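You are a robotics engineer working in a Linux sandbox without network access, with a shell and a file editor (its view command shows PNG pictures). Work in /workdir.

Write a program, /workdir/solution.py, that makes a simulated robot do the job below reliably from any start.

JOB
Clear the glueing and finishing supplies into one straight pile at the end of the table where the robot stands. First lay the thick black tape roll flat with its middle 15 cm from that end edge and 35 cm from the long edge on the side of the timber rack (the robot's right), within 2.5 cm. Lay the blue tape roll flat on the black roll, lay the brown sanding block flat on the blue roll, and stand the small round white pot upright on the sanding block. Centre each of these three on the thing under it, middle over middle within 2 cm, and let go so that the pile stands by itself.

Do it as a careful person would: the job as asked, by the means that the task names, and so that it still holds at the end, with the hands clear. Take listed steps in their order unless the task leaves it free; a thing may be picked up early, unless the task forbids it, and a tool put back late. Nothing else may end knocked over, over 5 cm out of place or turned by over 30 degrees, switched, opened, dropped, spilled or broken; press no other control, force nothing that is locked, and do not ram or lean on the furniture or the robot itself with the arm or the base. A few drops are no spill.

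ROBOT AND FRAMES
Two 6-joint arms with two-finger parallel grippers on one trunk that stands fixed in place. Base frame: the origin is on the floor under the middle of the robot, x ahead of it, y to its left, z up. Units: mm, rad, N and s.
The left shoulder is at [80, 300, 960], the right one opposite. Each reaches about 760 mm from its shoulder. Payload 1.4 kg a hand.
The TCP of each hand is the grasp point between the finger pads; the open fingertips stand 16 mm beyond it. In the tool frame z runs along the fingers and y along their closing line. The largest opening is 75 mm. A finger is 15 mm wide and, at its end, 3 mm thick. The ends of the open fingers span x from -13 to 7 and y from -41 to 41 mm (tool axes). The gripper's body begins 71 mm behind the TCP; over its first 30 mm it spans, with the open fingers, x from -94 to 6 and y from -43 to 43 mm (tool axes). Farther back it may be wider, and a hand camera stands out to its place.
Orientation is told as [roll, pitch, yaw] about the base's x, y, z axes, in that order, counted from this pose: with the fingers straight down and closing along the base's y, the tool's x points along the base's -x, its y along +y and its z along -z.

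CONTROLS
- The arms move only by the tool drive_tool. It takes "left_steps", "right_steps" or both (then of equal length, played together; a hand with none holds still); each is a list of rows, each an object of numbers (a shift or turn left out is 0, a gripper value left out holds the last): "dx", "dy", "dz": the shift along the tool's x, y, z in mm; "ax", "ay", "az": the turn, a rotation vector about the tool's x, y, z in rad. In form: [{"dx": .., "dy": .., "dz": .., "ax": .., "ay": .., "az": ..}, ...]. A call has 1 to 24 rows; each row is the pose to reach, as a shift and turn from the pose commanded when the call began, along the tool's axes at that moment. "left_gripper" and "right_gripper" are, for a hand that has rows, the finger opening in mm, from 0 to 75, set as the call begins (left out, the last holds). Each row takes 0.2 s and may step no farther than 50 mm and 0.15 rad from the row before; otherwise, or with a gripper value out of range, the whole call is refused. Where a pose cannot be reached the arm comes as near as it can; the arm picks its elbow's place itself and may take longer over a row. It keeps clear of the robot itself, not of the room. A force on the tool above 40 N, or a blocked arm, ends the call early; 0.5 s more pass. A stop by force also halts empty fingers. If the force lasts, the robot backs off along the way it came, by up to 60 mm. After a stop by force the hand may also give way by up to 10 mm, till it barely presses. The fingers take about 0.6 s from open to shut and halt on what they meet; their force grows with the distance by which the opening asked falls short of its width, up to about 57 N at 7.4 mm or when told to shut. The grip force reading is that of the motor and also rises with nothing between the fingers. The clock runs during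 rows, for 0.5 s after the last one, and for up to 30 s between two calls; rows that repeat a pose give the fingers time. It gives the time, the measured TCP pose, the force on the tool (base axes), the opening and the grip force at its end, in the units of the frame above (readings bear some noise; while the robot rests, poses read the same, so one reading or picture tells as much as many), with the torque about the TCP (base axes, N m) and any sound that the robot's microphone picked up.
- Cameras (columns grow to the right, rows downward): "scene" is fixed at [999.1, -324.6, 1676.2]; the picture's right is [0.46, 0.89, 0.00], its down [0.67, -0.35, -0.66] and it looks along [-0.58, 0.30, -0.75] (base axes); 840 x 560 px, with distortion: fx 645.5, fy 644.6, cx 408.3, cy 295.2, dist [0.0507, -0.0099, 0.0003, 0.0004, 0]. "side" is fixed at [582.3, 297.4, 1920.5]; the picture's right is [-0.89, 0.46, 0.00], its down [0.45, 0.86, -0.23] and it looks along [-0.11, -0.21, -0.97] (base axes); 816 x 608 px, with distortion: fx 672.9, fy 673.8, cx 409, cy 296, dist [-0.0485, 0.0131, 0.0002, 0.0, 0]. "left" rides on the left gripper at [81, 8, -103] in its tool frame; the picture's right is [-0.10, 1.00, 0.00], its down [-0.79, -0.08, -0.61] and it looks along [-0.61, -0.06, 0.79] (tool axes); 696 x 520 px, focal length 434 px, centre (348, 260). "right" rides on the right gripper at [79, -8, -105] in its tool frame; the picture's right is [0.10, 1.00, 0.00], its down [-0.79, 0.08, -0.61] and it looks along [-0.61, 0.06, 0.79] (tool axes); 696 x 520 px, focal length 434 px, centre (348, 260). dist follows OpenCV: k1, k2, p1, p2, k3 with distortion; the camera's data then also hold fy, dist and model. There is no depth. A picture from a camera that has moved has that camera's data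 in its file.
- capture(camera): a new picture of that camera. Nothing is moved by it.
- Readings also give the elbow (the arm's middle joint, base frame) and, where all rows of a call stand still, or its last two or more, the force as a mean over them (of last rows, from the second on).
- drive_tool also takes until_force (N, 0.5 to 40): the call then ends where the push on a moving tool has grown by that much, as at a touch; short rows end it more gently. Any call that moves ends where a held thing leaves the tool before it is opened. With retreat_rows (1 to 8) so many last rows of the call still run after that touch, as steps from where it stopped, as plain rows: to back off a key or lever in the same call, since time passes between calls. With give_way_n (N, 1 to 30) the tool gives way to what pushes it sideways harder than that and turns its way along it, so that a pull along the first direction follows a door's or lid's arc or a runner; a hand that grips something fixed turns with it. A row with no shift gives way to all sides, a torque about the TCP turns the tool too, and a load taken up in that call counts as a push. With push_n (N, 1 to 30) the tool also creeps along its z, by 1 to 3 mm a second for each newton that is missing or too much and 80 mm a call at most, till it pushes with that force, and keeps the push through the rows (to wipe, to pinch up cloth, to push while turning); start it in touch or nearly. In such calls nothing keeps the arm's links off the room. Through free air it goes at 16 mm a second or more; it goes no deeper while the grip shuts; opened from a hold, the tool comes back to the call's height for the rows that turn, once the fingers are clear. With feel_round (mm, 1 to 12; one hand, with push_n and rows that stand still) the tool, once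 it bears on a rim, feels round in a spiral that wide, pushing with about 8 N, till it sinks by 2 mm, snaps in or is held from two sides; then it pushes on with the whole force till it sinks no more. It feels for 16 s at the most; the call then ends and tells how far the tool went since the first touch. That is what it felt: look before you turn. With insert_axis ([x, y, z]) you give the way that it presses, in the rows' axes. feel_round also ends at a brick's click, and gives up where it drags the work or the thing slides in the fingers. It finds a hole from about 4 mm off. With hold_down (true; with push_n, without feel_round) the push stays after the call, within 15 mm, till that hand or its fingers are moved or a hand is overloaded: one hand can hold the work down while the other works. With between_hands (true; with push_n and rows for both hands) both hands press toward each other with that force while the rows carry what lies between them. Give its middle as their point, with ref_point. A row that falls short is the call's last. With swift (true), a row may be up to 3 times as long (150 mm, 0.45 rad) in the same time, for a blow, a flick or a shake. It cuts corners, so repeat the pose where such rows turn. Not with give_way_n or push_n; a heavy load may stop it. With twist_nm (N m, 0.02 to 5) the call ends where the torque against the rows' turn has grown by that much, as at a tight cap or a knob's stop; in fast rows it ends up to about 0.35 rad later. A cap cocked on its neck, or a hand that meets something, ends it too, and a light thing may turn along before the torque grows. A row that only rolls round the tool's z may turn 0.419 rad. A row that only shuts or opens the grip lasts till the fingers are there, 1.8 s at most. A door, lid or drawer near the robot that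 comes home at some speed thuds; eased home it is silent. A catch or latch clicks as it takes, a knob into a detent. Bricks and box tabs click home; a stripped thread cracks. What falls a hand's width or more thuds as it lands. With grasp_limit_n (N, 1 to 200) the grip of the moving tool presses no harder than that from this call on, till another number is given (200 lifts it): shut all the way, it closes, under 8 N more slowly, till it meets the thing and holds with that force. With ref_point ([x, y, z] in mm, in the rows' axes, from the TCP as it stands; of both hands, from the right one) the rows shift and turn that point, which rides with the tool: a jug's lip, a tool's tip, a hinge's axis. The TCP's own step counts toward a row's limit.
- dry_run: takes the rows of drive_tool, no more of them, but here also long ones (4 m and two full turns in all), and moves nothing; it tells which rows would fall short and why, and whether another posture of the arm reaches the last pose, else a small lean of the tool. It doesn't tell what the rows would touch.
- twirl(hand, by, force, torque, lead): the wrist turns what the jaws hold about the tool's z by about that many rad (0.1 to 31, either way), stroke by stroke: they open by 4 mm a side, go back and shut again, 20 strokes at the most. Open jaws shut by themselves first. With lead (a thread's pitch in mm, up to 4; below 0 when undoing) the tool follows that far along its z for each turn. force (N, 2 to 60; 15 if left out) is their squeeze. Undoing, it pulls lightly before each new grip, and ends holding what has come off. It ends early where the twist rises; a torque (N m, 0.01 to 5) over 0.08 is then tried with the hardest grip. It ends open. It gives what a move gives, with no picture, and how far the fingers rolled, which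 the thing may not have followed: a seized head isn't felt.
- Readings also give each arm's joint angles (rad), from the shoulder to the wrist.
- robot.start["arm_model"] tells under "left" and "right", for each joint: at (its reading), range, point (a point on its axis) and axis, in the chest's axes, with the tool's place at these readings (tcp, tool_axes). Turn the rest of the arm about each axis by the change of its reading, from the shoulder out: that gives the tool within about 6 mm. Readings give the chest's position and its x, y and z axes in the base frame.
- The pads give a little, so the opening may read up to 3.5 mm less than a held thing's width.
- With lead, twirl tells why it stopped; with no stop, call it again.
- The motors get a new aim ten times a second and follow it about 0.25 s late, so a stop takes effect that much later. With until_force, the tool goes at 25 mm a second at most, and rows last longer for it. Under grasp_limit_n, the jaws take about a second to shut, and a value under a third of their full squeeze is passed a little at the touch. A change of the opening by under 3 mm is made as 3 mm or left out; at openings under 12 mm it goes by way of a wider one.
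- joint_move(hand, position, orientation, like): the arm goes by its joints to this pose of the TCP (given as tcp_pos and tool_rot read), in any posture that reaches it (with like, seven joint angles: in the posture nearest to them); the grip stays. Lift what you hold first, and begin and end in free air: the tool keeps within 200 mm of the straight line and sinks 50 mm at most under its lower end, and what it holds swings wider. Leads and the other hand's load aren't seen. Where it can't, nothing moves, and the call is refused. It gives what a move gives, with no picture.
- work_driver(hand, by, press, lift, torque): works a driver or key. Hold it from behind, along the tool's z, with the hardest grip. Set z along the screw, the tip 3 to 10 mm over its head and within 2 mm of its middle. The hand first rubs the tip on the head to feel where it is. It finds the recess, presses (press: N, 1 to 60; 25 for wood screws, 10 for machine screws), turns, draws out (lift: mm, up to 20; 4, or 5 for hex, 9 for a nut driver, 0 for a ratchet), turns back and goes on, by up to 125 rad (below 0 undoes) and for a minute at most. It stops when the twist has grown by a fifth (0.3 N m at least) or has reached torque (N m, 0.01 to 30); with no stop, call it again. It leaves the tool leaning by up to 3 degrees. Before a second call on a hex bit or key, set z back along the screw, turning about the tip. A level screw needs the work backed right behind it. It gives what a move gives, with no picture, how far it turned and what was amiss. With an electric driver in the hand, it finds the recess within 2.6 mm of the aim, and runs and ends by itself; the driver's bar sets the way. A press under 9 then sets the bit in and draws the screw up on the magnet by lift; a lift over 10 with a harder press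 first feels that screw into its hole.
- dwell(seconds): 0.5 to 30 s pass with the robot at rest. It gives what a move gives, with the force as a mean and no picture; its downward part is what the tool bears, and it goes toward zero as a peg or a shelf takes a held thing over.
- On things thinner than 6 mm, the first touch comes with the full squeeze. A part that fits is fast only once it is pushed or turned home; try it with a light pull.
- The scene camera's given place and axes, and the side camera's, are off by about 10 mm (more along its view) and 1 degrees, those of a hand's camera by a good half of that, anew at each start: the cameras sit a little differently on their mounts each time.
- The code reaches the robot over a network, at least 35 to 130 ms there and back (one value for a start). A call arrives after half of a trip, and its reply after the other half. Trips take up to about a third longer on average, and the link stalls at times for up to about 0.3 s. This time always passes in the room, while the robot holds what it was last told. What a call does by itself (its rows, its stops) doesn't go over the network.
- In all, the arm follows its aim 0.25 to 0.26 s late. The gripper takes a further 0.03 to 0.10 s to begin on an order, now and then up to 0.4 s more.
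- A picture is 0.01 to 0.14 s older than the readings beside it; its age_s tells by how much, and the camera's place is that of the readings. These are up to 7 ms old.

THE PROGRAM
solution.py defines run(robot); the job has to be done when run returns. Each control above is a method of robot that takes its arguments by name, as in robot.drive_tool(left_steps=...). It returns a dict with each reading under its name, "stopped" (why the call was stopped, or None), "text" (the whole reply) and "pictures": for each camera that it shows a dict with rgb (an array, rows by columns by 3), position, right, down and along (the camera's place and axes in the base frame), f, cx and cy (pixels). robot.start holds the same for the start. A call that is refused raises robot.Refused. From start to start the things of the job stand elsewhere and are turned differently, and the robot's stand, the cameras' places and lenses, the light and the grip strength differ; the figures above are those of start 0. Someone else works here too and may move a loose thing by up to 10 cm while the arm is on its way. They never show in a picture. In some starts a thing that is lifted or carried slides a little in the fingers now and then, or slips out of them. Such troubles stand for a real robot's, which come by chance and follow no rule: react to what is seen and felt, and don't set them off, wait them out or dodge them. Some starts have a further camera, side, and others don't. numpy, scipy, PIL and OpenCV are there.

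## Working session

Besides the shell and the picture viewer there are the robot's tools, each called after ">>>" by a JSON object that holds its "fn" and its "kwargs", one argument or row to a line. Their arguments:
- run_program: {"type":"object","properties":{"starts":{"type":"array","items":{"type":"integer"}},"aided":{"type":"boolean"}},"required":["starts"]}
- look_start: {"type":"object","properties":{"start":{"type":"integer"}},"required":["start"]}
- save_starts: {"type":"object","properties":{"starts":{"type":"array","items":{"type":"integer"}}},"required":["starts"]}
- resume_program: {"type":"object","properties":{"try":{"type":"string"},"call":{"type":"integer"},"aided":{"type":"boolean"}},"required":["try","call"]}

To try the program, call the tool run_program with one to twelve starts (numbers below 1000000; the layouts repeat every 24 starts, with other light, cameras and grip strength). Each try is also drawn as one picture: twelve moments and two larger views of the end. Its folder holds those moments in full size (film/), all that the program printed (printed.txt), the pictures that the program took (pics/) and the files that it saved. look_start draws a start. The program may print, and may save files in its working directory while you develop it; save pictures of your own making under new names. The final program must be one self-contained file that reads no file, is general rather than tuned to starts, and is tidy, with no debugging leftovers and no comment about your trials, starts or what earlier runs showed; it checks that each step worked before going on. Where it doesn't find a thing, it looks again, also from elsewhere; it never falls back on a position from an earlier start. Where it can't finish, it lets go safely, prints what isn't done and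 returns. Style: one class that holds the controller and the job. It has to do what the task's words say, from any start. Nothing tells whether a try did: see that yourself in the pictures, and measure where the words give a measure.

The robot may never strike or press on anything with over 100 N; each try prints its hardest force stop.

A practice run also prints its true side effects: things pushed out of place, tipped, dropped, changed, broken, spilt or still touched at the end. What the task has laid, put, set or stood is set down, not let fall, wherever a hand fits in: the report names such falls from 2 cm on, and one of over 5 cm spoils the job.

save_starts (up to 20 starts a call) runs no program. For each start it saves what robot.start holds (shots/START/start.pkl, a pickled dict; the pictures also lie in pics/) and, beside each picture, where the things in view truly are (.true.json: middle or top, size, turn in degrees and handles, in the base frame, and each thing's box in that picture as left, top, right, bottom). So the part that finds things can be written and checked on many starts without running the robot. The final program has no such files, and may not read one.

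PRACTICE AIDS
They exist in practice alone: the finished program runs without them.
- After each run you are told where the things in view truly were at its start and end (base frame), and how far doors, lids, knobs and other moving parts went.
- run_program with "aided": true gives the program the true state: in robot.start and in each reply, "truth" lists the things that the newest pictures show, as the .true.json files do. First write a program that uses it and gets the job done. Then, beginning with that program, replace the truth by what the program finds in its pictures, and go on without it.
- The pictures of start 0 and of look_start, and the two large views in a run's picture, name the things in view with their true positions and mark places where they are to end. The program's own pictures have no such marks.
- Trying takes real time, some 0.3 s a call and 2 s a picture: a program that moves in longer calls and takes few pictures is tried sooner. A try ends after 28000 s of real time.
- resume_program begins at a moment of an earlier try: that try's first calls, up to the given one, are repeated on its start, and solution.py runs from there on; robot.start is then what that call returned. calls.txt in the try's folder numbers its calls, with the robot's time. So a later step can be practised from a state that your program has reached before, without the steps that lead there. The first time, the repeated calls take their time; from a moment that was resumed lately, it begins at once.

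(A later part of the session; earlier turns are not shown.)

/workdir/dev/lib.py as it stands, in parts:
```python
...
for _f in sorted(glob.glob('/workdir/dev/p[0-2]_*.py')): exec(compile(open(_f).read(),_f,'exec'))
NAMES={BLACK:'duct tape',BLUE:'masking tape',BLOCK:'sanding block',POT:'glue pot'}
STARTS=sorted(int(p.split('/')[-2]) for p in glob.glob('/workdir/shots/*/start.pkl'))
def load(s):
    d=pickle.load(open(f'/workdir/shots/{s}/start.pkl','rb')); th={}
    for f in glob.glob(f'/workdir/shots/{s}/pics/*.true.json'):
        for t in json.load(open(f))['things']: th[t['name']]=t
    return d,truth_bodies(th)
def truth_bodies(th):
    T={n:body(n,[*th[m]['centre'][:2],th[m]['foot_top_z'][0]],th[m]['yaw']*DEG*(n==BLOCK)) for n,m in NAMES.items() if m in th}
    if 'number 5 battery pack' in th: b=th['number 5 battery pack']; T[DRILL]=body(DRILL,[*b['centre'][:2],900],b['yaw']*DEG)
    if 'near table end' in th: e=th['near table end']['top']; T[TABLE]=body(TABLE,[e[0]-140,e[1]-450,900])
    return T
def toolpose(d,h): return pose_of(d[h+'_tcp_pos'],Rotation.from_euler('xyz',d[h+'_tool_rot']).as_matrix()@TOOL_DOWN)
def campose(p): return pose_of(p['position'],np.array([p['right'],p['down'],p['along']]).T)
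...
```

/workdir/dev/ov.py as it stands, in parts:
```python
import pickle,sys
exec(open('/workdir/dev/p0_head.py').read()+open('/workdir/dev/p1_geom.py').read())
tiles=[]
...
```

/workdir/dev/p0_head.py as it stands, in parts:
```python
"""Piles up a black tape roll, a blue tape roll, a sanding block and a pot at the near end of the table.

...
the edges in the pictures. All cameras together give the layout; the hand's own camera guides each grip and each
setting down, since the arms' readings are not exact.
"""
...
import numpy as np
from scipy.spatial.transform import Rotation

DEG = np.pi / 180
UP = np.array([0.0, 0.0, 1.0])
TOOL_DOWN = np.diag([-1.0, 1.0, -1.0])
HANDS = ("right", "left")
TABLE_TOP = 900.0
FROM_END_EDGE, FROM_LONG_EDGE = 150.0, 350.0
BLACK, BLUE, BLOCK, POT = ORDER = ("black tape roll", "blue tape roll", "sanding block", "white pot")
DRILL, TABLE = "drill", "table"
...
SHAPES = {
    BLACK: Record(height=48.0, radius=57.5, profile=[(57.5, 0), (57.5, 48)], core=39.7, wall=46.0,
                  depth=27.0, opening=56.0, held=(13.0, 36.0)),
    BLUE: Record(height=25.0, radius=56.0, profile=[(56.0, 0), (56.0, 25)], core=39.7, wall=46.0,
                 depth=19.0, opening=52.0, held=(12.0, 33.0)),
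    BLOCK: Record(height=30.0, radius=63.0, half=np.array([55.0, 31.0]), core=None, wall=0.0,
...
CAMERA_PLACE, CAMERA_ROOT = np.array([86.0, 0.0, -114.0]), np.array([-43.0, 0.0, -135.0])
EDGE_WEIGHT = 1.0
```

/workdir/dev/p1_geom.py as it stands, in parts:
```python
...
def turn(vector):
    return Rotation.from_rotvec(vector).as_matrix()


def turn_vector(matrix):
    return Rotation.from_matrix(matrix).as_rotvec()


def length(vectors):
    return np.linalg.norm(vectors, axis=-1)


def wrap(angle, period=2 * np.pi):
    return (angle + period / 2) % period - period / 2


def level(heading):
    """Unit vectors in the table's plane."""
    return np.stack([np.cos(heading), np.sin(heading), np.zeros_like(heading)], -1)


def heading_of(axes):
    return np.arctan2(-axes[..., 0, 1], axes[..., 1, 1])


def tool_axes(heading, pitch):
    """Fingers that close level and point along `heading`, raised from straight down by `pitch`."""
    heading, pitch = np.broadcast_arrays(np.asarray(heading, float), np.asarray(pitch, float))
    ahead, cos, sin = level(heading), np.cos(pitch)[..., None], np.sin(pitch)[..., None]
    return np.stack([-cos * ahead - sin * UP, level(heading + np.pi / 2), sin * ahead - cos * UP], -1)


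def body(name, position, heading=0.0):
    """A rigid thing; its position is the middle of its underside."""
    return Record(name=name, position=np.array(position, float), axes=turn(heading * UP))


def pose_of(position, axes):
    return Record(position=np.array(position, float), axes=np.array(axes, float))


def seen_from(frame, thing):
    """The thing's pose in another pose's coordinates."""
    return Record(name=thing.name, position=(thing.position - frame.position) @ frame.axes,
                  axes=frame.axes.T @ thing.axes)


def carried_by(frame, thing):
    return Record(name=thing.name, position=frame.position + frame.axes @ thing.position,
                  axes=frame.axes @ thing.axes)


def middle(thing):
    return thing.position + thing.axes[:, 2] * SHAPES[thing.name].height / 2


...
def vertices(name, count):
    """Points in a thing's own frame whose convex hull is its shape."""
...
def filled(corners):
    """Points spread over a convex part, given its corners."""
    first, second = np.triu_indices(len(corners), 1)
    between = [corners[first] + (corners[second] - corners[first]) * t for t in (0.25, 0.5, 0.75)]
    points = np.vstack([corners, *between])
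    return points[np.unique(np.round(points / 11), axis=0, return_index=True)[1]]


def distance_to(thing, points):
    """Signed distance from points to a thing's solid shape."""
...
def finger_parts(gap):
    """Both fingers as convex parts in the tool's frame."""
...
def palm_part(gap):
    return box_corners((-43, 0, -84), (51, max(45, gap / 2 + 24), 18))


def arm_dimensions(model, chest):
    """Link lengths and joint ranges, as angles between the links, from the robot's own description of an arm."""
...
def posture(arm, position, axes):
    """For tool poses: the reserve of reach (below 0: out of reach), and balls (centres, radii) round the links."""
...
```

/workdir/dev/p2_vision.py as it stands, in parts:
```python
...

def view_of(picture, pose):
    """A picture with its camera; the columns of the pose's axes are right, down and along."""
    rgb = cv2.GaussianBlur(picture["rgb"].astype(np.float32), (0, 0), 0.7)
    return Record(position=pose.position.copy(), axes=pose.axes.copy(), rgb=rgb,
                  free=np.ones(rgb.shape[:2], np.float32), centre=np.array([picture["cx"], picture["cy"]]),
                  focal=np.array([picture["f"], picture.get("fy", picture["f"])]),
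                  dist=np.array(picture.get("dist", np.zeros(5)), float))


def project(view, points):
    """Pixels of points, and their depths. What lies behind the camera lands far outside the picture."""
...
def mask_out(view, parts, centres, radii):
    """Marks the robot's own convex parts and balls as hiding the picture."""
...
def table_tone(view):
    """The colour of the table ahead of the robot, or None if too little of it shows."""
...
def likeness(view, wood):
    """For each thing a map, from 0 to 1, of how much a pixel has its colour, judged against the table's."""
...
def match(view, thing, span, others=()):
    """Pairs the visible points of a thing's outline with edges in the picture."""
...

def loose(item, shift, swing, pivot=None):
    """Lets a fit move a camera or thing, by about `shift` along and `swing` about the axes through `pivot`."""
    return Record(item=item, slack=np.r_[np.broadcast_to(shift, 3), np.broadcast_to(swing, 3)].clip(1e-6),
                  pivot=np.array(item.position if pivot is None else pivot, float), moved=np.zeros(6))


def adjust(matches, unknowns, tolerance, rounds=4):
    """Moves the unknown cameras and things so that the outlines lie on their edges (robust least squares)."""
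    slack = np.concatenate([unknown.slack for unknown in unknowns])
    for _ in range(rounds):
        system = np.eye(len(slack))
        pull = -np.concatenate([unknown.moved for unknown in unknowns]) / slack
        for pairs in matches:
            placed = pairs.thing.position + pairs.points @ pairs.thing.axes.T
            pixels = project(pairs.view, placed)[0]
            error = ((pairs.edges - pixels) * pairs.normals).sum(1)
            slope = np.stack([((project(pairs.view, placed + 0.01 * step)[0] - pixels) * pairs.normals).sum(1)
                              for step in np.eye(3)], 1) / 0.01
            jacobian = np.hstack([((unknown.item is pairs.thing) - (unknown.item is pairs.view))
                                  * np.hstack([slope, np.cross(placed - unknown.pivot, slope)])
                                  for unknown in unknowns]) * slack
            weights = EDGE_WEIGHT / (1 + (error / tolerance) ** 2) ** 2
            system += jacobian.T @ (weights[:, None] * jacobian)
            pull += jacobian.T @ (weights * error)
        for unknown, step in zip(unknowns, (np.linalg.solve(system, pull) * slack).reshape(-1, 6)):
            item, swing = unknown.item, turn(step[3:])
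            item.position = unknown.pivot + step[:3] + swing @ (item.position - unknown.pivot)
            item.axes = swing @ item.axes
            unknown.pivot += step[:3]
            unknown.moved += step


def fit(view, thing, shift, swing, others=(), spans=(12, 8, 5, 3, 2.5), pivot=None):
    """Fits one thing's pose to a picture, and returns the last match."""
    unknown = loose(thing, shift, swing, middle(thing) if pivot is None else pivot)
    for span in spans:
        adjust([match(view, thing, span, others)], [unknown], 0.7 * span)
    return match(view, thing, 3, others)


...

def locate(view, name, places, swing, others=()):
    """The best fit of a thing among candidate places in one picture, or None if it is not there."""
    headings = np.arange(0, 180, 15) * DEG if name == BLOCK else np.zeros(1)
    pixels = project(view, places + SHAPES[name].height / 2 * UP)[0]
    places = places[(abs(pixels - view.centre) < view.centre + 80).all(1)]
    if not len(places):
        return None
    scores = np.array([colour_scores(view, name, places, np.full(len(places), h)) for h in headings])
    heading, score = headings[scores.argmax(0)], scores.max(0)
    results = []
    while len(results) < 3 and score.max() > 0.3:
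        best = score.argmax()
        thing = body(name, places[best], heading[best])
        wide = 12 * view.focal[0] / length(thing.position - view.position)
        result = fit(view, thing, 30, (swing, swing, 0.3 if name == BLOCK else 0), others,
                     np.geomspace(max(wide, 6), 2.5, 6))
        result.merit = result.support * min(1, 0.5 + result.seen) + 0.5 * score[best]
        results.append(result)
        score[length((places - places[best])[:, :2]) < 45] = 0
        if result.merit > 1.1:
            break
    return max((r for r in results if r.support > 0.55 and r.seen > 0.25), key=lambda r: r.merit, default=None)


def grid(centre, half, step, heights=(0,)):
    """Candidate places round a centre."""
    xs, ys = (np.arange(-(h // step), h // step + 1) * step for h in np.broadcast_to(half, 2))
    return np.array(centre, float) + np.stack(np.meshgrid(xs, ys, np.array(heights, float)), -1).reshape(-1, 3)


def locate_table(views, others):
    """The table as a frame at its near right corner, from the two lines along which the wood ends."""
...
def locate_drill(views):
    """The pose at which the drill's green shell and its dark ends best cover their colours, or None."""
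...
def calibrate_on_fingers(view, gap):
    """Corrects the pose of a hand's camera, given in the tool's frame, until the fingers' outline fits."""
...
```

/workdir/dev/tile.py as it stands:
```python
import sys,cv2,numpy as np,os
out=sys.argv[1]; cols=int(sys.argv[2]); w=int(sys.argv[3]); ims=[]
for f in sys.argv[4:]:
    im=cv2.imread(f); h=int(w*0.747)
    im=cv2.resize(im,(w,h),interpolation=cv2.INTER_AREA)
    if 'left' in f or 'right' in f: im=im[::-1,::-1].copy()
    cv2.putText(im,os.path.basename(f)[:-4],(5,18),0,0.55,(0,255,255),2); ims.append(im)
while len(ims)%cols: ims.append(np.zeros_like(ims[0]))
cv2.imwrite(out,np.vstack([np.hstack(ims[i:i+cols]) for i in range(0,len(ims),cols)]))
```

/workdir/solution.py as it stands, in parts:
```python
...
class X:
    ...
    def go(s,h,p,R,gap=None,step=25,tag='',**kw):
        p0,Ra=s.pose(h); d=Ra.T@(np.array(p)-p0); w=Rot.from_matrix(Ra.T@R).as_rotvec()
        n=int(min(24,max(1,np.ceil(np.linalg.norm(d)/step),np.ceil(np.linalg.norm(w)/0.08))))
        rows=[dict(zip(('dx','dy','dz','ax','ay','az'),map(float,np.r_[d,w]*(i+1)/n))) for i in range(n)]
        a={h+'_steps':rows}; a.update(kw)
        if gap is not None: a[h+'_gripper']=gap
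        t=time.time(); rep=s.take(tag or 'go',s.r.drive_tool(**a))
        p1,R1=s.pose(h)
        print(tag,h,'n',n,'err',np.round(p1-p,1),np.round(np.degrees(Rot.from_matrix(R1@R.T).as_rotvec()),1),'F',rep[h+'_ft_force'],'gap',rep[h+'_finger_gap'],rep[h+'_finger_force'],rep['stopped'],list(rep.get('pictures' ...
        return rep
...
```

View /workdir/start0/pics/000_scene.png

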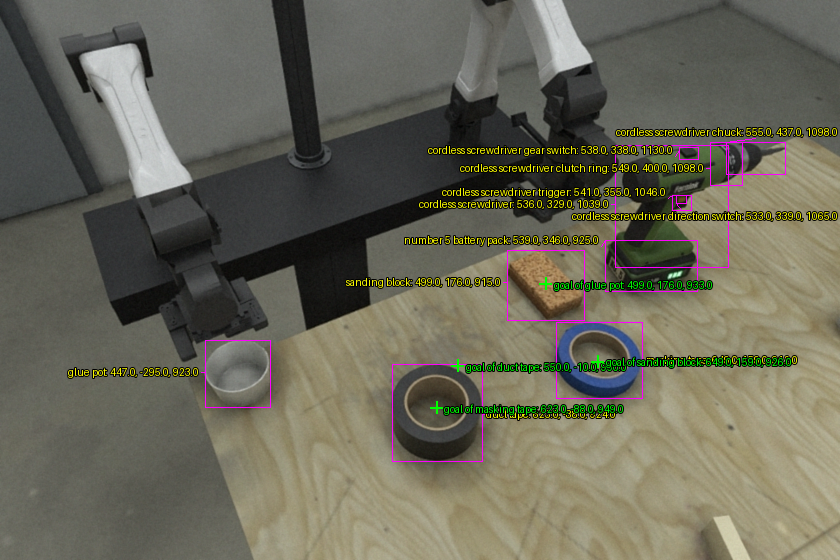

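```bash
cd /workdir; ls runs/003_start0 runs/003_start0/pics runs/003_start0/film; cat runs/003_start0/printed.txt | cut -c1-260; cat dev/t2.py dev/t3.py dev/t4.py
```

```text
runs/003_start0:
calls.txt
film
film.png
log.pkl
pics
printed.txt
solution.py

runs/003_start0/film:
00_0s.png
01_6s.png
02_6s.png
03_8s.png
04_12s.png
05_16s.png
06_16s.png
07_21s.png
08_28s.png
09_31s.png
10_31s.png
11_31s.png

runs/003_start0/pics:
000_left.json
000_left.png
000_right.json
000_right.png
000_scene.json
000_scene.png
000_side.json
000_side.png
003_right.json
003_right.png
006_right.json
006_right.png
010_right.json
010_right.png
011_scene.json
011_scene.png
012_side.json
012_side.png
014_right.json
014_right.png
015_scene.json
015_scene.png
017_right.json
017_right.png
019_right.json
019_right.png
020_scene.json
020_scene.png
021_side.json
021_side.png
023_right.json
023_right.png
032_right.json
032_right.png
035_right.json
035_right.png
037_right.json
037_right.png
038_scene.json
038_scene.png
039_side.json
039_side.png
<class 'list'> [{'name': 'duct tape', 'centre': [623.0, -88.0, 924.0], 'size': [115.0, 115.0, 48.0], 'yaw': -122.0, 'tilt': 0, 'foot_top_z': [900.0, 948.0]}, {'name': 'near table end', 'top': [540.0, 90.0, 900.0], 'size': [800.0, 240.0], 'yaw': -90.0}, {'name'
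up right n 5 err [-0.2 -0.1 -1. ] [-0.   0.6  0. ] F [-1.5, 0.4, -1.3] gap 75.0 0.0 None [] t 1.6 1.19
clock: 1.6
left_tcp_pos: [307.0, 297.7, 885.5]
left_tool_rot: [-0.007, -0.007, -0.009]
left_ft_force: [0.4, 0.0, -0.5]
left_ft_torque: [-0.01, 0.0, -0.01]
left_finger_gap: 75.0
left_finger_force: 0.0
left_joint angles: [0.005, 0.136, 0.0, 2.063, 0.935, 1.564, -0.003]
left_elbow: [116.0, 300.1, 1222.0]
right_tcp_pos: [306.3, -298.3, 1003.6]
right_tool_rot: [0.005, 0.005, 0.01]
right_ft_force: [-1.5, 0.4, -1.3]
right_ft_torque: [-0.04, -0.03, 0.02]
right_finger_gap: 75.0
right_finger_force: 0.0
right_joint angles: [0.003, 0.077, 0.0, 1.653, 1.417, 1.566, -0.005]
right_elbow: [99.9, -299.9, 1222.9]
right joints allow a turn about the tool's z of: [2.094, -2.094]
chest position: [0.1, -0.1, 960.0]
chest axes: [[1.0, 0.0, 0.0], [0.0, 1.0, 0.0], [0.0, 0.0, 1.0]]
dict_keys(['stopped', 'text', 'clock', 'left_tcp_pos', 'left_tool_rot', 'left_ft_force', 'left_ft_torque', 'left_finger_gap', 'left_finger_force', 'left_joint angles', 'left_elbow', 'right_tcp_pos', 'right_tool_rot', 'right_ft_force', 'right_ft_torque', 'right
ready right n 6 err [ 0.3 -0.3  4.3] [ 0.  -0.8 -0.5] F [-6.9, -0.7, -7.4] gap 75.0 0.0 None [] t 3.4 1.02
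taken
dict_keys(['stopped', 'text', 'taken', 'truth', 'pictures'])
pre right n 10 err [-14.3 -20.6   1.5] [-0.7  1.2 -2.8] F [-3.5, -1.3, -1.1] gap 60.0 0.1 None [] t 6.0 2.33
pre2 right n 4 err [-50.5 -36.8  45.8] [-0.4  1.3 -2.4] F [-2.1, -1.2, 0.1] gap 60.0 0.1 None [] t 6.8 0.64
pre3 right n 4 err [-46.8 -33.1  41.2] [-0.3  1.  -2. ] F [-0.3, -0.1, 1.8] gap 60.0 0.0 None [] t 7.6 0.57
pre4 right n 3 err [-45.6 -32.1  37.9] [-0.4  1.1 -2. ] F [-1.7, -1.7, -0.2] gap 60.0 0.1 None [] t 8.3 0.66
down right n 15 err [ 0.   1.7 -0.8] [-0.1  0.  -0. ] F [3.7, 1.8, 1.9] gap 60.0 0.1 None [] t 12.2 2.65
grip right 0 -> 0.0 43.3 [594.3, -47.0, 931.0] [-1.3, -0.5, -0.4] None
lift right n 6 err [ -0.3   2.4 -21.4] [ 0.2 -0.7  0.3] F [2.2, 0.0, -0.1] gap 0.0 43.6 None [] t 15.9 1.15
carry right n 11 err [-0.  -2.8 -9.1] [-0.7  1.3  0. ] F [-6.2, -3.8, -4.5] gap 0.0 44.2 None [] t 18.8 1.74
lower20 right n 3 err [-0.9  1.8 -1.3] [-0.1  0.   0.3] F [-1.2, -0.7, -1.7] gap 0.0 43.5 None [] t 20.1 1.01
lower10 right n 3 err [-0.3  1.   1.4] [ 0.  -0.2  0.3] F [5.5, 3.1, 0.7] gap 0.0 43.6 None [] t 21.3 0.86
lower5 right n 2 err [-0.7 -0.4 -0.4] [-0.   0.1 -0.1] F [-6.2, -4.9, -4.5] gap 0.0 44.3 None [] t 22.2 1.08
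lower0 right n 2 err [0.9 0.9 2.6] [ 0.3 -0.4 -0.1] F [5.6, 2.5, 1.1] gap 0.0 43.7 None [] t 23.2 0.69
lower-3 right n 2 err [-0.  -0.   0.8] [ 0.1 -0.1 -0.2] F [6.1, 5.3, 0.2] gap 0.0 44.0 None [] t 24.1 0.69
lower-6 right n 1 err [-0.9 -0.9  2.4] [-0.   0.1 -0.1] F [-2.7, -2.1, -2.3] gap 0.0 43.4 None [] t 24.9 0.54
lower-9 right n 2 err [1.3 0.8 3.1] [ 0.2 -0.5  0.2] F [3.7, 2.8, 0.1] gap 0.0 43.7 None [] t 25.9 0.65
grip right 55 -> 55.3 0.0 [515.5, 23.1, 931.9] [1.2, 0.5, 1.6] None
off right n 10 err [1.9 0.4 4.9] [ 0.4 -0.8  0. ] F [-5.2, -2.9, -1.6] gap 55.3 0.0 None [] t 30.5 1.62
from lib import *
from scipy.optimize import least_squares
def truecam(v,T,names,shift=12,swing=1*DEG):
    ms=[]
    for n in names:
        m=locate(v,n,grid(T[n].position,60,6,(-10,0,10)),swing)
        if m: m.thing=T[n]; ms.append(m)
    u=loose(v,shift,swing)
    adjust(ms,[u],60,3); adjust(ms,[u],5,3)
    for span in (10,6,4,3):
        ms=[match(v,T[n],span,T.values()) for n in list(names)+[TABLE]]; adjust(ms,[u],.5*span)
    return u,ms
if __name__=='__main__':
  VS=[];tiles=[];U=[]
  for s in STARTS:
    d,T=load(s)
    for c in ('scene','side'):
        v=fixedview(d,c); u,ms=truecam(v,T,(BLACK,BLUE)); U.append(u.moved)
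        VS.append((v,T))
        if len(tiles)<16 and c=='scene' and s in (2,5,8,9,21,22,25,28):
            im=draw(v,[match(v,T[n],3) for n in ORDER],4)
            for n in (POT,BLOCK):
                p=(project(v,middle(T[n]))[0]*4).astype(int); tiles.append(cv2.getRectSubPix(im,(400,360),tuple(p.astype(float))))
        v.like={k:v.like[k].astype(np.float32) for k in (POT,BLOCK)}
  print(np.std(U,0)*[1,1,1,57,57,57])
  cv2.imwrite('/tmp/a.png',np.vstack([np.hstack(tiles[i:i+4]) for i in range(0,16,4)]))
  def support(v,t,pts,nrm): 
      return (project(v,t.position+vertices(t.name,72)@t.axes.T)[0]@nrm.T).max(0)
  def setp(n,x):
      global BLOCK_CORNER
      if n==POT: SHAPES[POT].profile=[(x[0],0),(x[1],5),(x[2],14),(x[3],28),(x[4],x[5])]
      else:
          SHAPES[BLOCK].half=np.array(x[:2]); SHAPES[BLOCK].height=x[2]; vertices.__globals__['BLOCK_CORNER']=x[3]
  for n,x in ((POT,[31,34,37,40,41.5,44]),(BLOCK,[55,31,30,4])):
    for span in (8,6,4,3):
        setp(n,x); M=[match(v,T[n],span,T.values()) for v,T in VS]; M=[m for m in M if len(m.points)>60]
        def f(x):
            setp(n,x); r=[]
            for m in M:
                e=support(m.view,m.thing,m.points,m.normals)-(m.edges*m.normals).sum(1)
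                r.append(e-m.normals@np.linalg.lstsq(m.normals,e,rcond=None)[0]*0.9)
            return np.concatenate(r)
        R=least_squares(f,x,loss='cauchy',f_scale=.7,diff_step=1e-2,max_nfev=8); x=R.x; print(n,np.round(x,1),np.median(abs(R.fun)).round(2))
from lib import *
from t2 import truecam
# carve the drill
xs=np.arange(-110,220,4.);ys=np.arange(-60,61,4.);zs=np.arange(0,260,4.)
G=np.stack(np.meshgrid(xs,ys,zs,indexing='ij'),-1); green=0;non=0;n=0
for s in STARTS:
    d,T=load(s); line=str(s)
    for c in ('scene','side'):
        v=fixedview(d,c); u,ms=truecam(v,T,ORDER)
        px=project(v,T[DRILL].position+G@T[DRILL].axes.T)[0]; f=sample(v.free,px)
        l=tones(v.rgb)[...,0]-table_tone(v)[0]
        green=green+f*sample(v.like[DRILL],px); non=non+f*sample(np.maximum(v.like[DRILL],ramp(l,-.45,-.6)).astype(np.float32),px); n=n+f
        for k in (BLOCK,POT):
            m=locate(v,k,grid((600,-20,900),(240,450),8),1*DEG)
            line+=' | --------------' if m is None else ' | %3.0f %3.0f %.2f %.2f'%(length((m.thing.position-T[k].position)[:2]),m.thing.position[2]-900,m.support,m.seen)
    print(line)
green/=n+1;non/=n+1
ims=[]
for A in (green,non):
    im=np.vstack([A[:,13:18].max(1).T[::-1],A[:,:,45:54].max(2).T,A[:,:,8:16].max(2).T]); im=cv2.cvtColor(cv2.resize((im**2*255).astype(np.uint8),None,fx=8,fy=8,interpolation=cv2.INTER_NEAREST),cv2.COLOR_GRAY2BGR)
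    for x in range(-100,220,50): cv2.line(im,(int((x+112)*2),0),(int((x+112)*2),2000),(0,0,255),1); cv2.putText(im,str(x),(int((x+112)*2),12),0,.5,(0,255,255))
    for z in range(0,260,50): cv2.line(im,(0,int((258-z)*2)),(900,int((258-z)*2)),(0,0,255),1); cv2.putText(im,str(z),(0,int((258-z)*2)),0,.5,(0,255,255))
    ims.append(im)
cv2.imwrite('/tmp/a.png',np.hstack(ims))
from lib import *
from t2 import truecam
out=[]
for s in STARTS:
    d,T=load(s); line='%2d'%s; V=[]
    for c in ('scene','side'):
        v=fixedview(d,c); u,ms=truecam(v,T,(BLACK,BLUE,POT)); V.append(v)
    for vs in ([V[0]],[V[1]],V):
        t=time.time(); r=locate_drill(vs)
        line+=' | none' if r is None else ' | %3.0f %3.0f %3.0f'%(*(r.position-T[DRILL].position)[:2],heading_of(r.axes)/DEG-80)
    out.append(line)
for a,b in zip(out[::2],out[1::2]): print(a,'    ',b)
print(time.time()-t)
```

```bash
cd /workdir; python3 dev/tile.py /tmp/a.png 3 460 runs/003_start0/pics/{000_right,003_right,006_right,010_right,014_right,023_right,032_right,037_right,000_side}.png; python3 - <<'E'
import sys; sys.path.insert(0,'dev')
from lib import *
for s in range(24):
    if s==7: continue
    d,T=load(s)
    c=T[TABLE].position
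    print('%2d'%s,'goal',(c[:2]+[150,350]).astype(int),' '.join('%s %4d %4d'%(n.split()[0][:5],*T[n].position[:2]) for n in ORDER+(DRILL,)), 'tcp',np.round(d['right_tcp_pos']).astype(int))
E
```

```text
 0 goal [550 -10] black  623  -88 blue  649  159 sandi  499  176 white  447 -295 drill  539  346 tcp [ 306 -298  885]
 1 goal [550 -10] black  652  -57 blue  658  150 sandi  523  225 white  512 -229 drill  539  346 tcp [ 306 -298  884]
 2 goal [550 -10] black  665 -170 blue  641  190 sandi  473  222 white  514 -198 drill  539  346 tcp [ 307 -301  884]
 3 goal [550 -10] black  644 -201 blue  636  200 sandi  477  118 white  486 -297 drill  539  346 tcp [ 307 -302  884]
 4 goal [550 -10] black  638  -43 blue  638  139 sandi  479  238 white  578 -181 drill  539  346 tcp [ 306 -300  882]
 5 goal [550 -10] black  658 -115 blue  663  186 sandi  501  153 white  511 -167 drill  539  346 tcp [ 306 -298  885]
 6 goal [550  40] black  608 -191 blue  669  240 sandi  530  145 white  438 -171 drill  539  396 tcp [ 306 -300  884]
 8 goal [550 -60] black  662 -123 blue  668   96 sandi  474  126 white  491 -283 drill  539  296 tcp [ 308 -302  885]
 9 goal [600 -10] black  693 -120 blue  692  153 sandi  549  231 white  554 -243 drill  589  346 tcp [ 397 -303  885]
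10 goal [550 -60] black  629 -272 blue  669  140 sandi  443  116 white  459 -292 drill  539  296 tcp [ 308 -300  885]
11 goal [550 -10] black  631 -116 blue  664  180 sandi  482  153 white  504 -269 drill  539  346 tcp [ 309 -302  885]
12 goal [550 -60] black  647 -140 blue  650  133 sandi  462   88 white  437 -259 drill  539  296 tcp [ 300 -246  885]
13 goal [600 -10] black  671 -221 blue  683  180 sandi  543  217 white  519 -282 drill  589  346 tcp [ 303 -302  885]
14 goal [550 -60] black  650 -272 blue  650  146 sandi  502   61 white  456 -198 drill  539  296 tcp [ 307 -300  884]
15 goal [ 550 -110] black  631 -291 blue  638   46 sandi  510    9 white  481 -319 drill  539  246 tcp [ 308 -299  884]
16 goal [550 -60] black  656 -249 blue  665  123 sandi  515  134 white  486 -251 drill  539  296 tcp [ 307 -300  884]
17 goal [ 550 -110] black  647 -327 blue  657   90 sandi  470   59 white  486 -254 drill  539  246 tcp [ 307 -300  884]
18 goal [550 -10] black  518 -127 blue  665  185 sandi  507  177 white  458 -287 drill  539  346 tcp [ 308 -303  884]
19 goal [550 -10] black  577  -39 blue  669  129 sandi  534  107 white  477 -290 drill  539  346 tcp [ 307 -298  884]
20 goal [550 -60] black  613 -104 blue  625  110 sandi  484  144 white  508 -303 drill  539  296 tcp [ 304 -303  885]
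21 goal [ 550 -110] black  586 -131 blue  658   50 sandi  534   86 white  487 -301 drill  539  246 tcp [ 307 -299  884]
22 goal [550 -60] black  655 -112 blue  661  140 sandi  443  124 white  584 -296 drill  539  296 tcp [ 306 -302  884]
23 goal [600  90] black  562    4 blue  713  267 sandi  506  222 white  564 -182 drill  589  446 tcp [ 395 -297  884]
```

View /tmp/a.png

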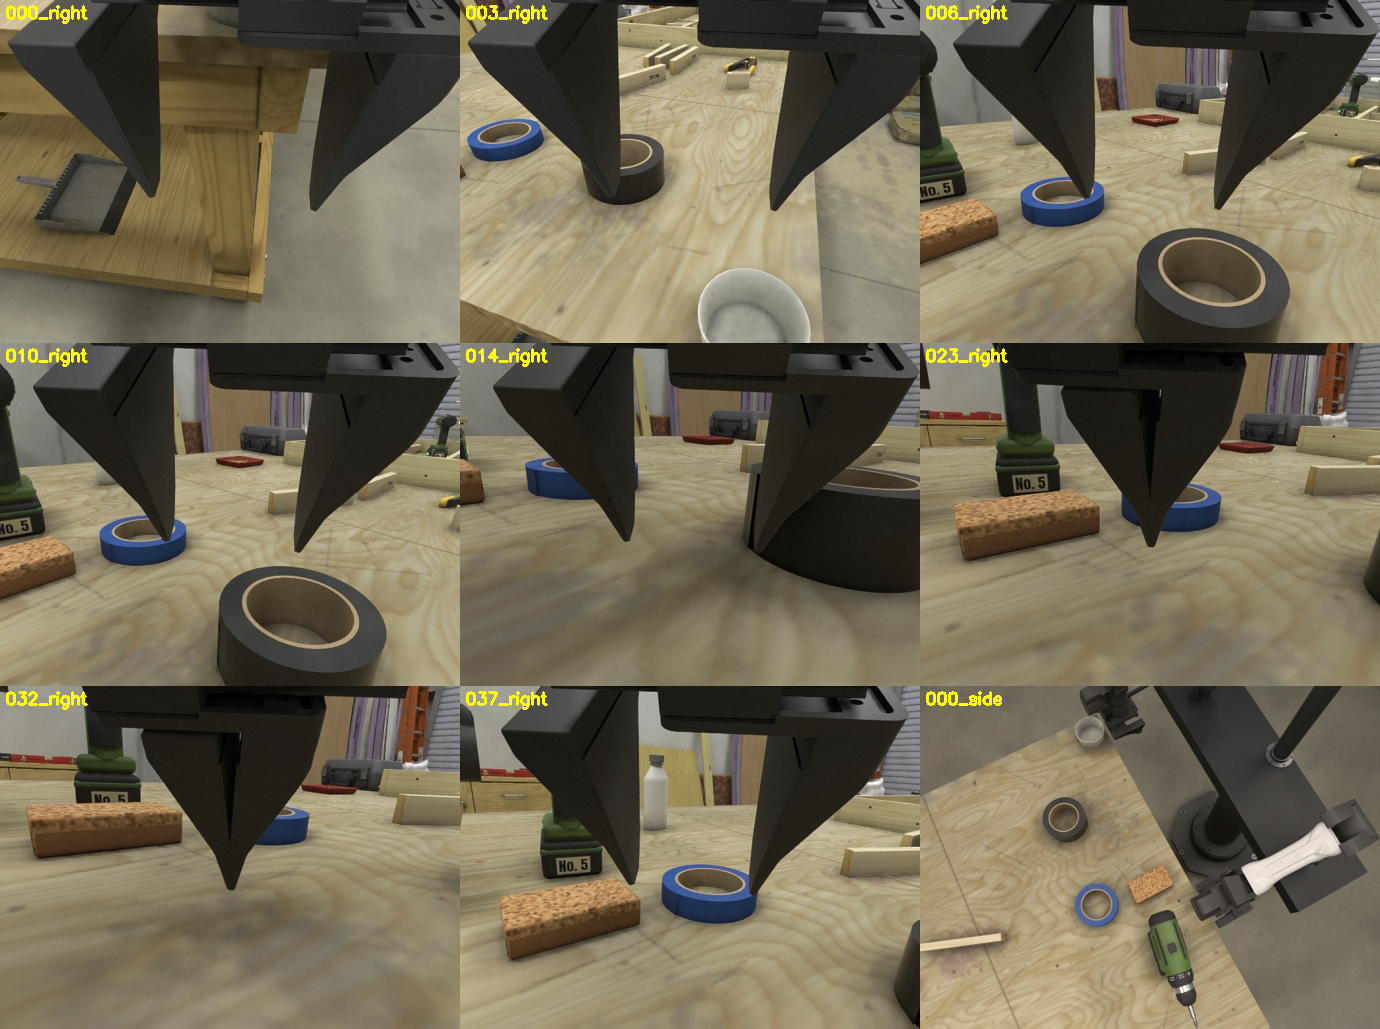

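```bash
cd /workdir; python3 - <<'E'
import sys; sys.path.insert(0,'dev')
from lib import *
d,T=load(0)
arm=arm_dimensions(d['arm_model']['right'],np.array(d['chest position']))
print(arm)
for p in (45,50,55,60,65,70,75):
    row=[]
    for z in (925,940,960,990,1040):
        r=np.arange(400,820,1.0)
        P=np.c_[60+r,-300+0*r,z+0*r]
        res=posture(arm,P,tool_axes(0*r,p*DEG))[0]
        row.append(r[res>0].max())
    print(p,row)
print(len(np.vstack([filled(q) for q in finger_parts(56)+[palm_part(56)]])))
log=pickle.load(open('runs/003_start0/log.pkl','rb'))
last=None
for tag,rep in log:
    if 'right_tcp_pos' in rep: last=toolpose(rep,'right')
    if 'right' in rep.get('pictures',{}):
        p=rep['pictures']['right']; c=campose(p)
        v=view_of(p,c); 
        print(tag,np.round((c.position-last.position)@last.axes,1),np.round(table_tone(v),2) if table_tone(v) is not None else None, p.keys() if tag=='start' else '')
E
```

```text
namespace(base=array([  60.1, -300.1,  960. ]), offset=np.float64(20.00049999999999), camera=array([  86.,    0., -114.]), links=array([264.0351113 , 252.28812893,  73.985994  ]), wrist=array([-4.40070283e+01, -4.09545946e-02, -1.66314338e+02]), ranges=[array([-3.10692922,  0.48845078]), array([-0.20503555,  2.81438445]), array([-1.2956772,  1.7761028]), array([-1.53588633,  1.53589367]), array([-2.05949,  2.05949])])
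45 [np.float64(647.0), np.float64(642.0), np.float64(634.0), np.float64(620.0), np.float64(592.0)]
50 [np.float64(668.0), np.float64(664.0), np.float64(656.0), np.float64(643.0), np.float64(617.0)]
55 [np.float64(688.0), np.float64(684.0), np.float64(677.0), np.float64(666.0), np.float64(641.0)]
60 [np.float64(707.0), np.float64(703.0), np.float64(697.0), np.float64(686.0), np.float64(664.0)]
65 [np.float64(724.0), np.float64(721.0), np.float64(715.0), np.float64(706.0), np.float64(685.0)]
70 [np.float64(739.0), np.float64(736.0), np.float64(732.0), np.float64(723.0), np.float64(705.0)]
75 [np.float64(752.0), np.float64(750.0), np.float64(746.0), np.float64(739.0), np.float64(722.0)]
275
start [  79.4   -8.2 -105.3] None dict_keys(['position', 'right', 'down', 'along', 'f', 'cx', 'cy', 'age_s', 'rgb'])
cap_right_ready [  79.6   -7.9 -105.4] [ 5.11 -0.25  0.07] 
cap_right_pre [  79.6   -7.4 -105.4] [ 5.04 -0.27  0.07] 
cap_right_pre4 [  79.2   -7.8 -105. ] [ 5.02 -0.27  0.07] 
cap_right_down [  79.3   -7.5 -105.2] [ 4.78 -0.25  0.06] 
cap_right_gripped [  79.4   -7.4 -105.5] [ 4.75 -0.24  0.06] 
cap_right_lift [  79.7   -7.4 -105.1] [ 4.79 -0.25  0.06] 
cap_right_carry [  79.2   -7.9 -105.1] [ 4.89 -0.27  0.07] 
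cap_right_low [  79.3   -7.4 -105.2] [ 4.88 -0.27  0.07] 
cap_right_open [  79.3   -7.4 -105.3] [ 4.79 -0.26  0.07] 
cap_right_off [  79.2   -7.6 -105.3] [ 5.02 -0.27  0.07] 
```

```bash
cd /workdir; python3 - <<'E'
import re
p='dev/p0_head.py'; s=open(p).read()
s=s.replace("from scipy.spatial.transform import Rotation\n","from scipy.ndimage import uniform_filter1d\nfrom scipy.sparse import coo_matrix\nfrom scipy.sparse.csgraph import dijkstra\nfrom scipy.spatial.transform import Rotation\n")
s=s.replace("EDGE_WEIGHT = 1.0\n","""
PITCHES = np.arange(24, 59, 2.5) * DEG
HEADINGS = np.arange(-120, 121, 8) * DEG
SLANT = 0.55            # a hand comes in and leaves along a line that leans back by this much per mm of height
HOVER = 20.0            # room under the fingertips, or under a load, before going down
IN_PLACE = 10.0         # a thing this near its place is left there
EASY, TOO_HARD = 2.0, 14.0      # costs of a move, as given by `strain`
MOST_MOVES = 24
""")
open(p,'w').write(s)

p='dev/p2_vision.py'; s=open(p).read()
s=s.replace("""            pixels = project(pairs.view, placed)[0]
            error =""","""            pixels, depth = project(pairs.view, placed)
            error =""")
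s=s.replace("weights = EDGE_WEIGHT / (1 + (error / tolerance) ** 2) ** 2",
"""noise = np.hypot(1.2, 1.0 * pairs.view.focal[0] / depth)
            weights = 1 / (noise * (1 + (error / tolerance) ** 2)) ** 2""")
s=s.replace('''def locate(view, name, places, swing, others=()):
    """The best fit of a thing among candidate places in one picture, or None if it is not there."""
''','''def track(view, thing, shift, swing, others):
    """Fits a copy of a thing that is expected within about `shift` of its pose; None if it is not there."""
    wide = shift * view.focal[0] / length(middle(thing) - view.position)
    result = fit(view, Record(**vars(thing)), 2 * shift, (swing, swing, 0.3 * (thing.name == BLOCK)), others,
                 np.geomspace(max(wide, 6), 2.5, 6))
    result.merit = result.support * min(1, 0.5 + result.seen)
    return result if result.support > 0.55 and result.seen > 0.18 else None


def locate(view, name, places, swing, others):
    """The best fit of a thing among candidate places in one picture, or None if it is not there."""
''')
old=s[s.index("    results = []\n    while len(results) < 3"):s.index("def grid(")]
s=s.replace(old,'''    results = []
    for _ in range(3):
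        best = score.argmax()
        result = score[best] > 0.3 and track(view, body(name, places[best], heading[best]), 12, swing, others)
        if result and result.seen > 0.25:
            result.merit += 0.5 * score[best]
            results.append(result)
            if result.merit > 1.1:
                break
        score[length((places - places[best])[:, :2]) < 45] = 0
    return max(results, key=lambda result: result.merit, default=None)


''')
open(p,'w').write(s)
E
cat > dev/p3_plan.py <<'E'


# ---------------------------------------------------------------- planning

def holds_for(name):
    """Ways to hold a thing, as tool poses in its frame: round things by their wall, the block across its width."""
    shape = SHAPES[name]
    spots = [(-back, 0) for back in (0, 12, 24)] if name == BLOCK else [(0, side * shape.wall) for side in (-1, 1)]
    spots, pitches = np.tile(spots, (len(PITCHES), 1)), np.repeat(PITCHES, len(spots))
    heights = shape.height - shape.depth + 15 * np.cos(pitches) + 7 * np.sin(pitches)
    holds = pose_of(np.c_[spots, heights], tool_axes(0, pitches))
    holds.cost = 0.4 * ((pitches - 36 * DEG) / (20 * DEG)) ** 2 - spots[:, 0] / 50
    return holds


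def tool_poses(holds, frame, headings):
    """Tool poses [hold, heading] for a thing that stands at `frame`, turned about its own axis to each heading."""
    spins = frame.axes @ turn((headings - heading_of(frame.axes))[:, None] * UP)
    return pose_of(frame.position + np.einsum("hij,sj->shi", spins, holds.position), spins @ holds.axes[:, None])


def raised(pose, height):
    """A tool pose drawn up and back along the way in."""
    return pose_of(pose.position + height * (UP - SLANT * level(heading_of(pose.axes))), pose.axes)


def hand_points(gap):
    return np.vstack([filled(part) for part in finger_parts(gap) + [palm_part(gap)]])


def strain(hand, poses, points, obstacles, table_counts=False):
    """The cost of tool poses: about 0 where all is easy, 1 where reach or room gets tight, and steeply rising."""
    position, axes = poses.position.reshape(-1, 3), poses.axes.reshape(-1, 3, 3)
    reserve, centres, radii = posture(hand.arm, position - hand.shift, hand.lean.T @ axes)
    reached = reserve > -8
    position, axes = position[reached], axes[reached]
    centres = position[:, None] + (centres[reached] + hand.shift - position[:, None]) @ hand.lean.T
    spread = position[:, None] + points @ axes.transpose(0, 2, 1)
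    room = 1.8 * (centres[..., 2] - radii - TABLE_TOP).min(1)
    if table_counts:
        room = np.minimum(room, 1.2 * (spread[..., 2].min(1) - TABLE_TOP))
    for thing in obstacles:
        near = distance_to(thing, position) < 190
        room = np.minimum(room, (distance_to(thing, centres) - radii).min(1))
        room[near] = np.minimum(room[near], distance_to(thing, spread[near]).min(1))
    cost = np.exp((8 - reserve.clip(-40)) / 4)
    cost[reached] += np.exp((12 - room) / 6)
    return cost.reshape(poses.position.shape[:-1])


def effort(hand, poses, name, gap, height, obstacles):
    """The cost of going down from `height` to each of the tool poses."""
    cost = sum(strain(hand, raised(poses, up), hand_points(gap), obstacles) for up in (0, height))
    bearing = np.arctan2(*np.moveaxis(poses.position - hand.arm.base, -1, 0)[1::-1])
    return cost + 0.3 * (wrap(heading_of(poses.axes) - bearing) / (45 * DEG)) ** 2


def route(hand, start, goal, points, obstacles):
    """Tool poses from start to goal: the cheapest way through a lattice of raised and drawn-in versions of the line."""
    swing = turn_vector(goal.axes @ start.axes.T)
    share = np.linspace(0, 1, int(max(length(goal.position - start.position) / 25, length(swing) / 0.15)) + 2)
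    line = start.position + share[:, None] * (goal.position - start.position)
    inward = (hand.arm.base - line) * [1, 1, 0]
    ups, ins = np.arange(-5, 9) * 18.0, np.arange(-2, 11) * 22.0
    nodes = line[:, None, None] + ups[:, None, None] * UP + ins[:, None] * (inward.T / length(inward)).T[:, None, None]
    axes = np.broadcast_to((turn(share[:, None] * swing) @ start.axes)[:, None, None], (*nodes.shape, 3))
    cost = 1 + 6 * strain(hand, pose_of(nodes, axes), points, obstacles, True)
    if hand.load:
        cost += (nodes[..., 2] - TABLE_TOP).clip(0) / 25
    states = np.concatenate([nodes, 0 * nodes[..., :1] + 100 * length(swing) * share[:, None, None, None]], -1)
    index = np.arange(cost.size).reshape(cost.shape)
    padded, states, cost = np.pad(index, 1, mode="edge"), states.reshape(-1, 4), cost.ravel()
    around = np.lib.stride_tricks.sliding_window_view(padded, (3, 3, 3)).reshape(-1, 27)
    first, second = np.unique(np.c_[np.repeat(index.ravel(), 27), around.ravel()], axis=0).T
    weights = (1 + length(states[first] - states[second])) * (cost[first] + cost[second])
    begin, end = index[[0, -1], np.argmin(abs(ups)), np.argmin(abs(ins))]
    following = dijkstra(coo_matrix((weights, (first, second))), indices=end, return_predecessors=True)[1]
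    way = [begin]
    while way[-1] != end:
        way.append(following[way[-1]])
    steps = np.c_[states[way, :3], share[np.unravel_index(way, index.shape)[0]]]
    steps = np.vstack([steps[0], *np.linspace(steps[:-1], steps[1:], 5, axis=1)[:, 1:]])
    steps = uniform_filter1d(np.pad(steps, ((3, 3), (0, 0)), mode="edge"), 7, axis=0, mode="nearest")
    return pose_of(steps[:, :3], turn(steps[:, 3:] * swing) @ start.axes)


def gap_between(thing, other):
    """The level distance between two things' outlines; below 0 where one reaches over the other."""
    def flat(item):
        return body(item.name, [*item.position[:2], 0], heading_of(item.axes))

    rim = filled(vertices(thing.name, 16)) * [1, 1, 0] + 12 * UP
    return distance_to(flat(other), flat(thing).position + rim @ flat(thing).axes.T).min()


def top_of(thing):
    return thing.position + SHAPES[thing.name].height * thing.axes[:, 2]


def rests_on(thing, other):
    return thing.position[2] > other.position[2] + 12 and gap_between(thing, other) < 2
E
cat > dev/p4_job.py <<'E'


# ---------------------------------------------------------------- the job

class PileJob:
    """Looks at the table, moves the first thing that is not in its place, and repeats until the pile stands."""

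    def __init__(self, robot):
        self.robot, self.readings = robot, dict(robot.start)
        self.things, self.table, self.drill, self.wood = {}, None, None, {}
        self.fixed = {name: camera_pose(picture) for name, picture in robot.start["pictures"].items()
                      if name not in HANDS}
        chest = np.array(robot.start["chest position"])
        self.hands = {name: Record(name=name, arm=arm_dimensions(robot.start["arm_model"][name], chest), mount=None,
                                   lean=np.eye(3), shift=np.zeros(3), load=None) for name in HANDS}

    # ------------------------------------------------------------ arms

    def pose(self, hand):
        """Where the tool truly is: its reading, corrected by what its camera saw last."""
        read = Rotation.from_euler("xyz", self.readings[hand.name + "_tool_rot"]).as_matrix() @ TOOL_DOWN
        return pose_of(self.readings[hand.name + "_tcp_pos"] + hand.shift, hand.lean @ read)

    def gap(self, hand):
        return self.readings[hand.name + "_finger_gap"]

    def drive(self, hand, rows, gap=None, **options):
        """Sends rows of shifts and turns; tells whether they ran to their end."""
        options[hand.name + "_steps"] = [dict(zip(("dx", "dy", "dz", "ax", "ay", "az"), map(float, row)))
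                                         for row in rows]
        if gap is not None:
            options[hand.name + "_gripper"] = float(gap)
        self.readings.update(self.robot.drive_tool(**options))
        return not self.readings["stopped"]

    def follow(self, hand, way, speed, **options):
        """Moves the tool through poses, easing in and out, for one call at the most."""
        now = self.pose(hand)
        rows = np.c_[(way.position.reshape(-1, 3) - now.position) @ hand.lean.T @ now.axes,
                     turn_vector(now.axes.T @ way.axes.reshape(-1, 3, 3))]
        rows = np.vstack([np.zeros(6), rows])
        steps = np.diff(rows, axis=0)
        time = np.r_[0, np.cumsum(np.maximum(length(steps[:, :3]) / speed, length(steps[:, 3:]) / 0.42))]
        total = min(time[-1], 4.2)
        share = np.linspace(0, 1, int(total / 0.2 * 1.05) + 3)[1:]
        marks = total * (share - 0.07 * np.sin(2 * np.pi * share))
        return self.drive(hand, np.transpose([np.interp(marks, time, column) for column in rows.T]), **options)

    def set_fingers(self, hand, gap, **options):
        self.drive(hand, np.zeros((6, 6)), gap, **options)

    def travel(self, hand, goal, gap=None):
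        """Takes the hand round everything to a pose; with a load in short legs, looking at it after each."""
        for _ in range(12):
            start = self.pose(hand)
            if length(goal.position - start.position) < 9 and angle_between(start.axes, goal.axes) < 3 * DEG:
                return True
            points = hand_points(max(self.gap(hand), gap or 0))
            if hand.load:
                points = np.vstack([points, hand.load.position + filled(vertices(hand.load.name, 16)) @ hand.load.axes.T])
            way = route(hand, start, goal, points, self.obstacles(hand.load and hand.load.name))
            if not self.follow(hand, way, 45 if hand.load else 130, gap=gap):
                return False
            if hand.load:
                return self.check_load(hand) and None
        return False

    def rest_pose(self, hand, outlook=0.0):
        inward = -np.sign(hand.arm.base[1]) * (12 * DEG + outlook)
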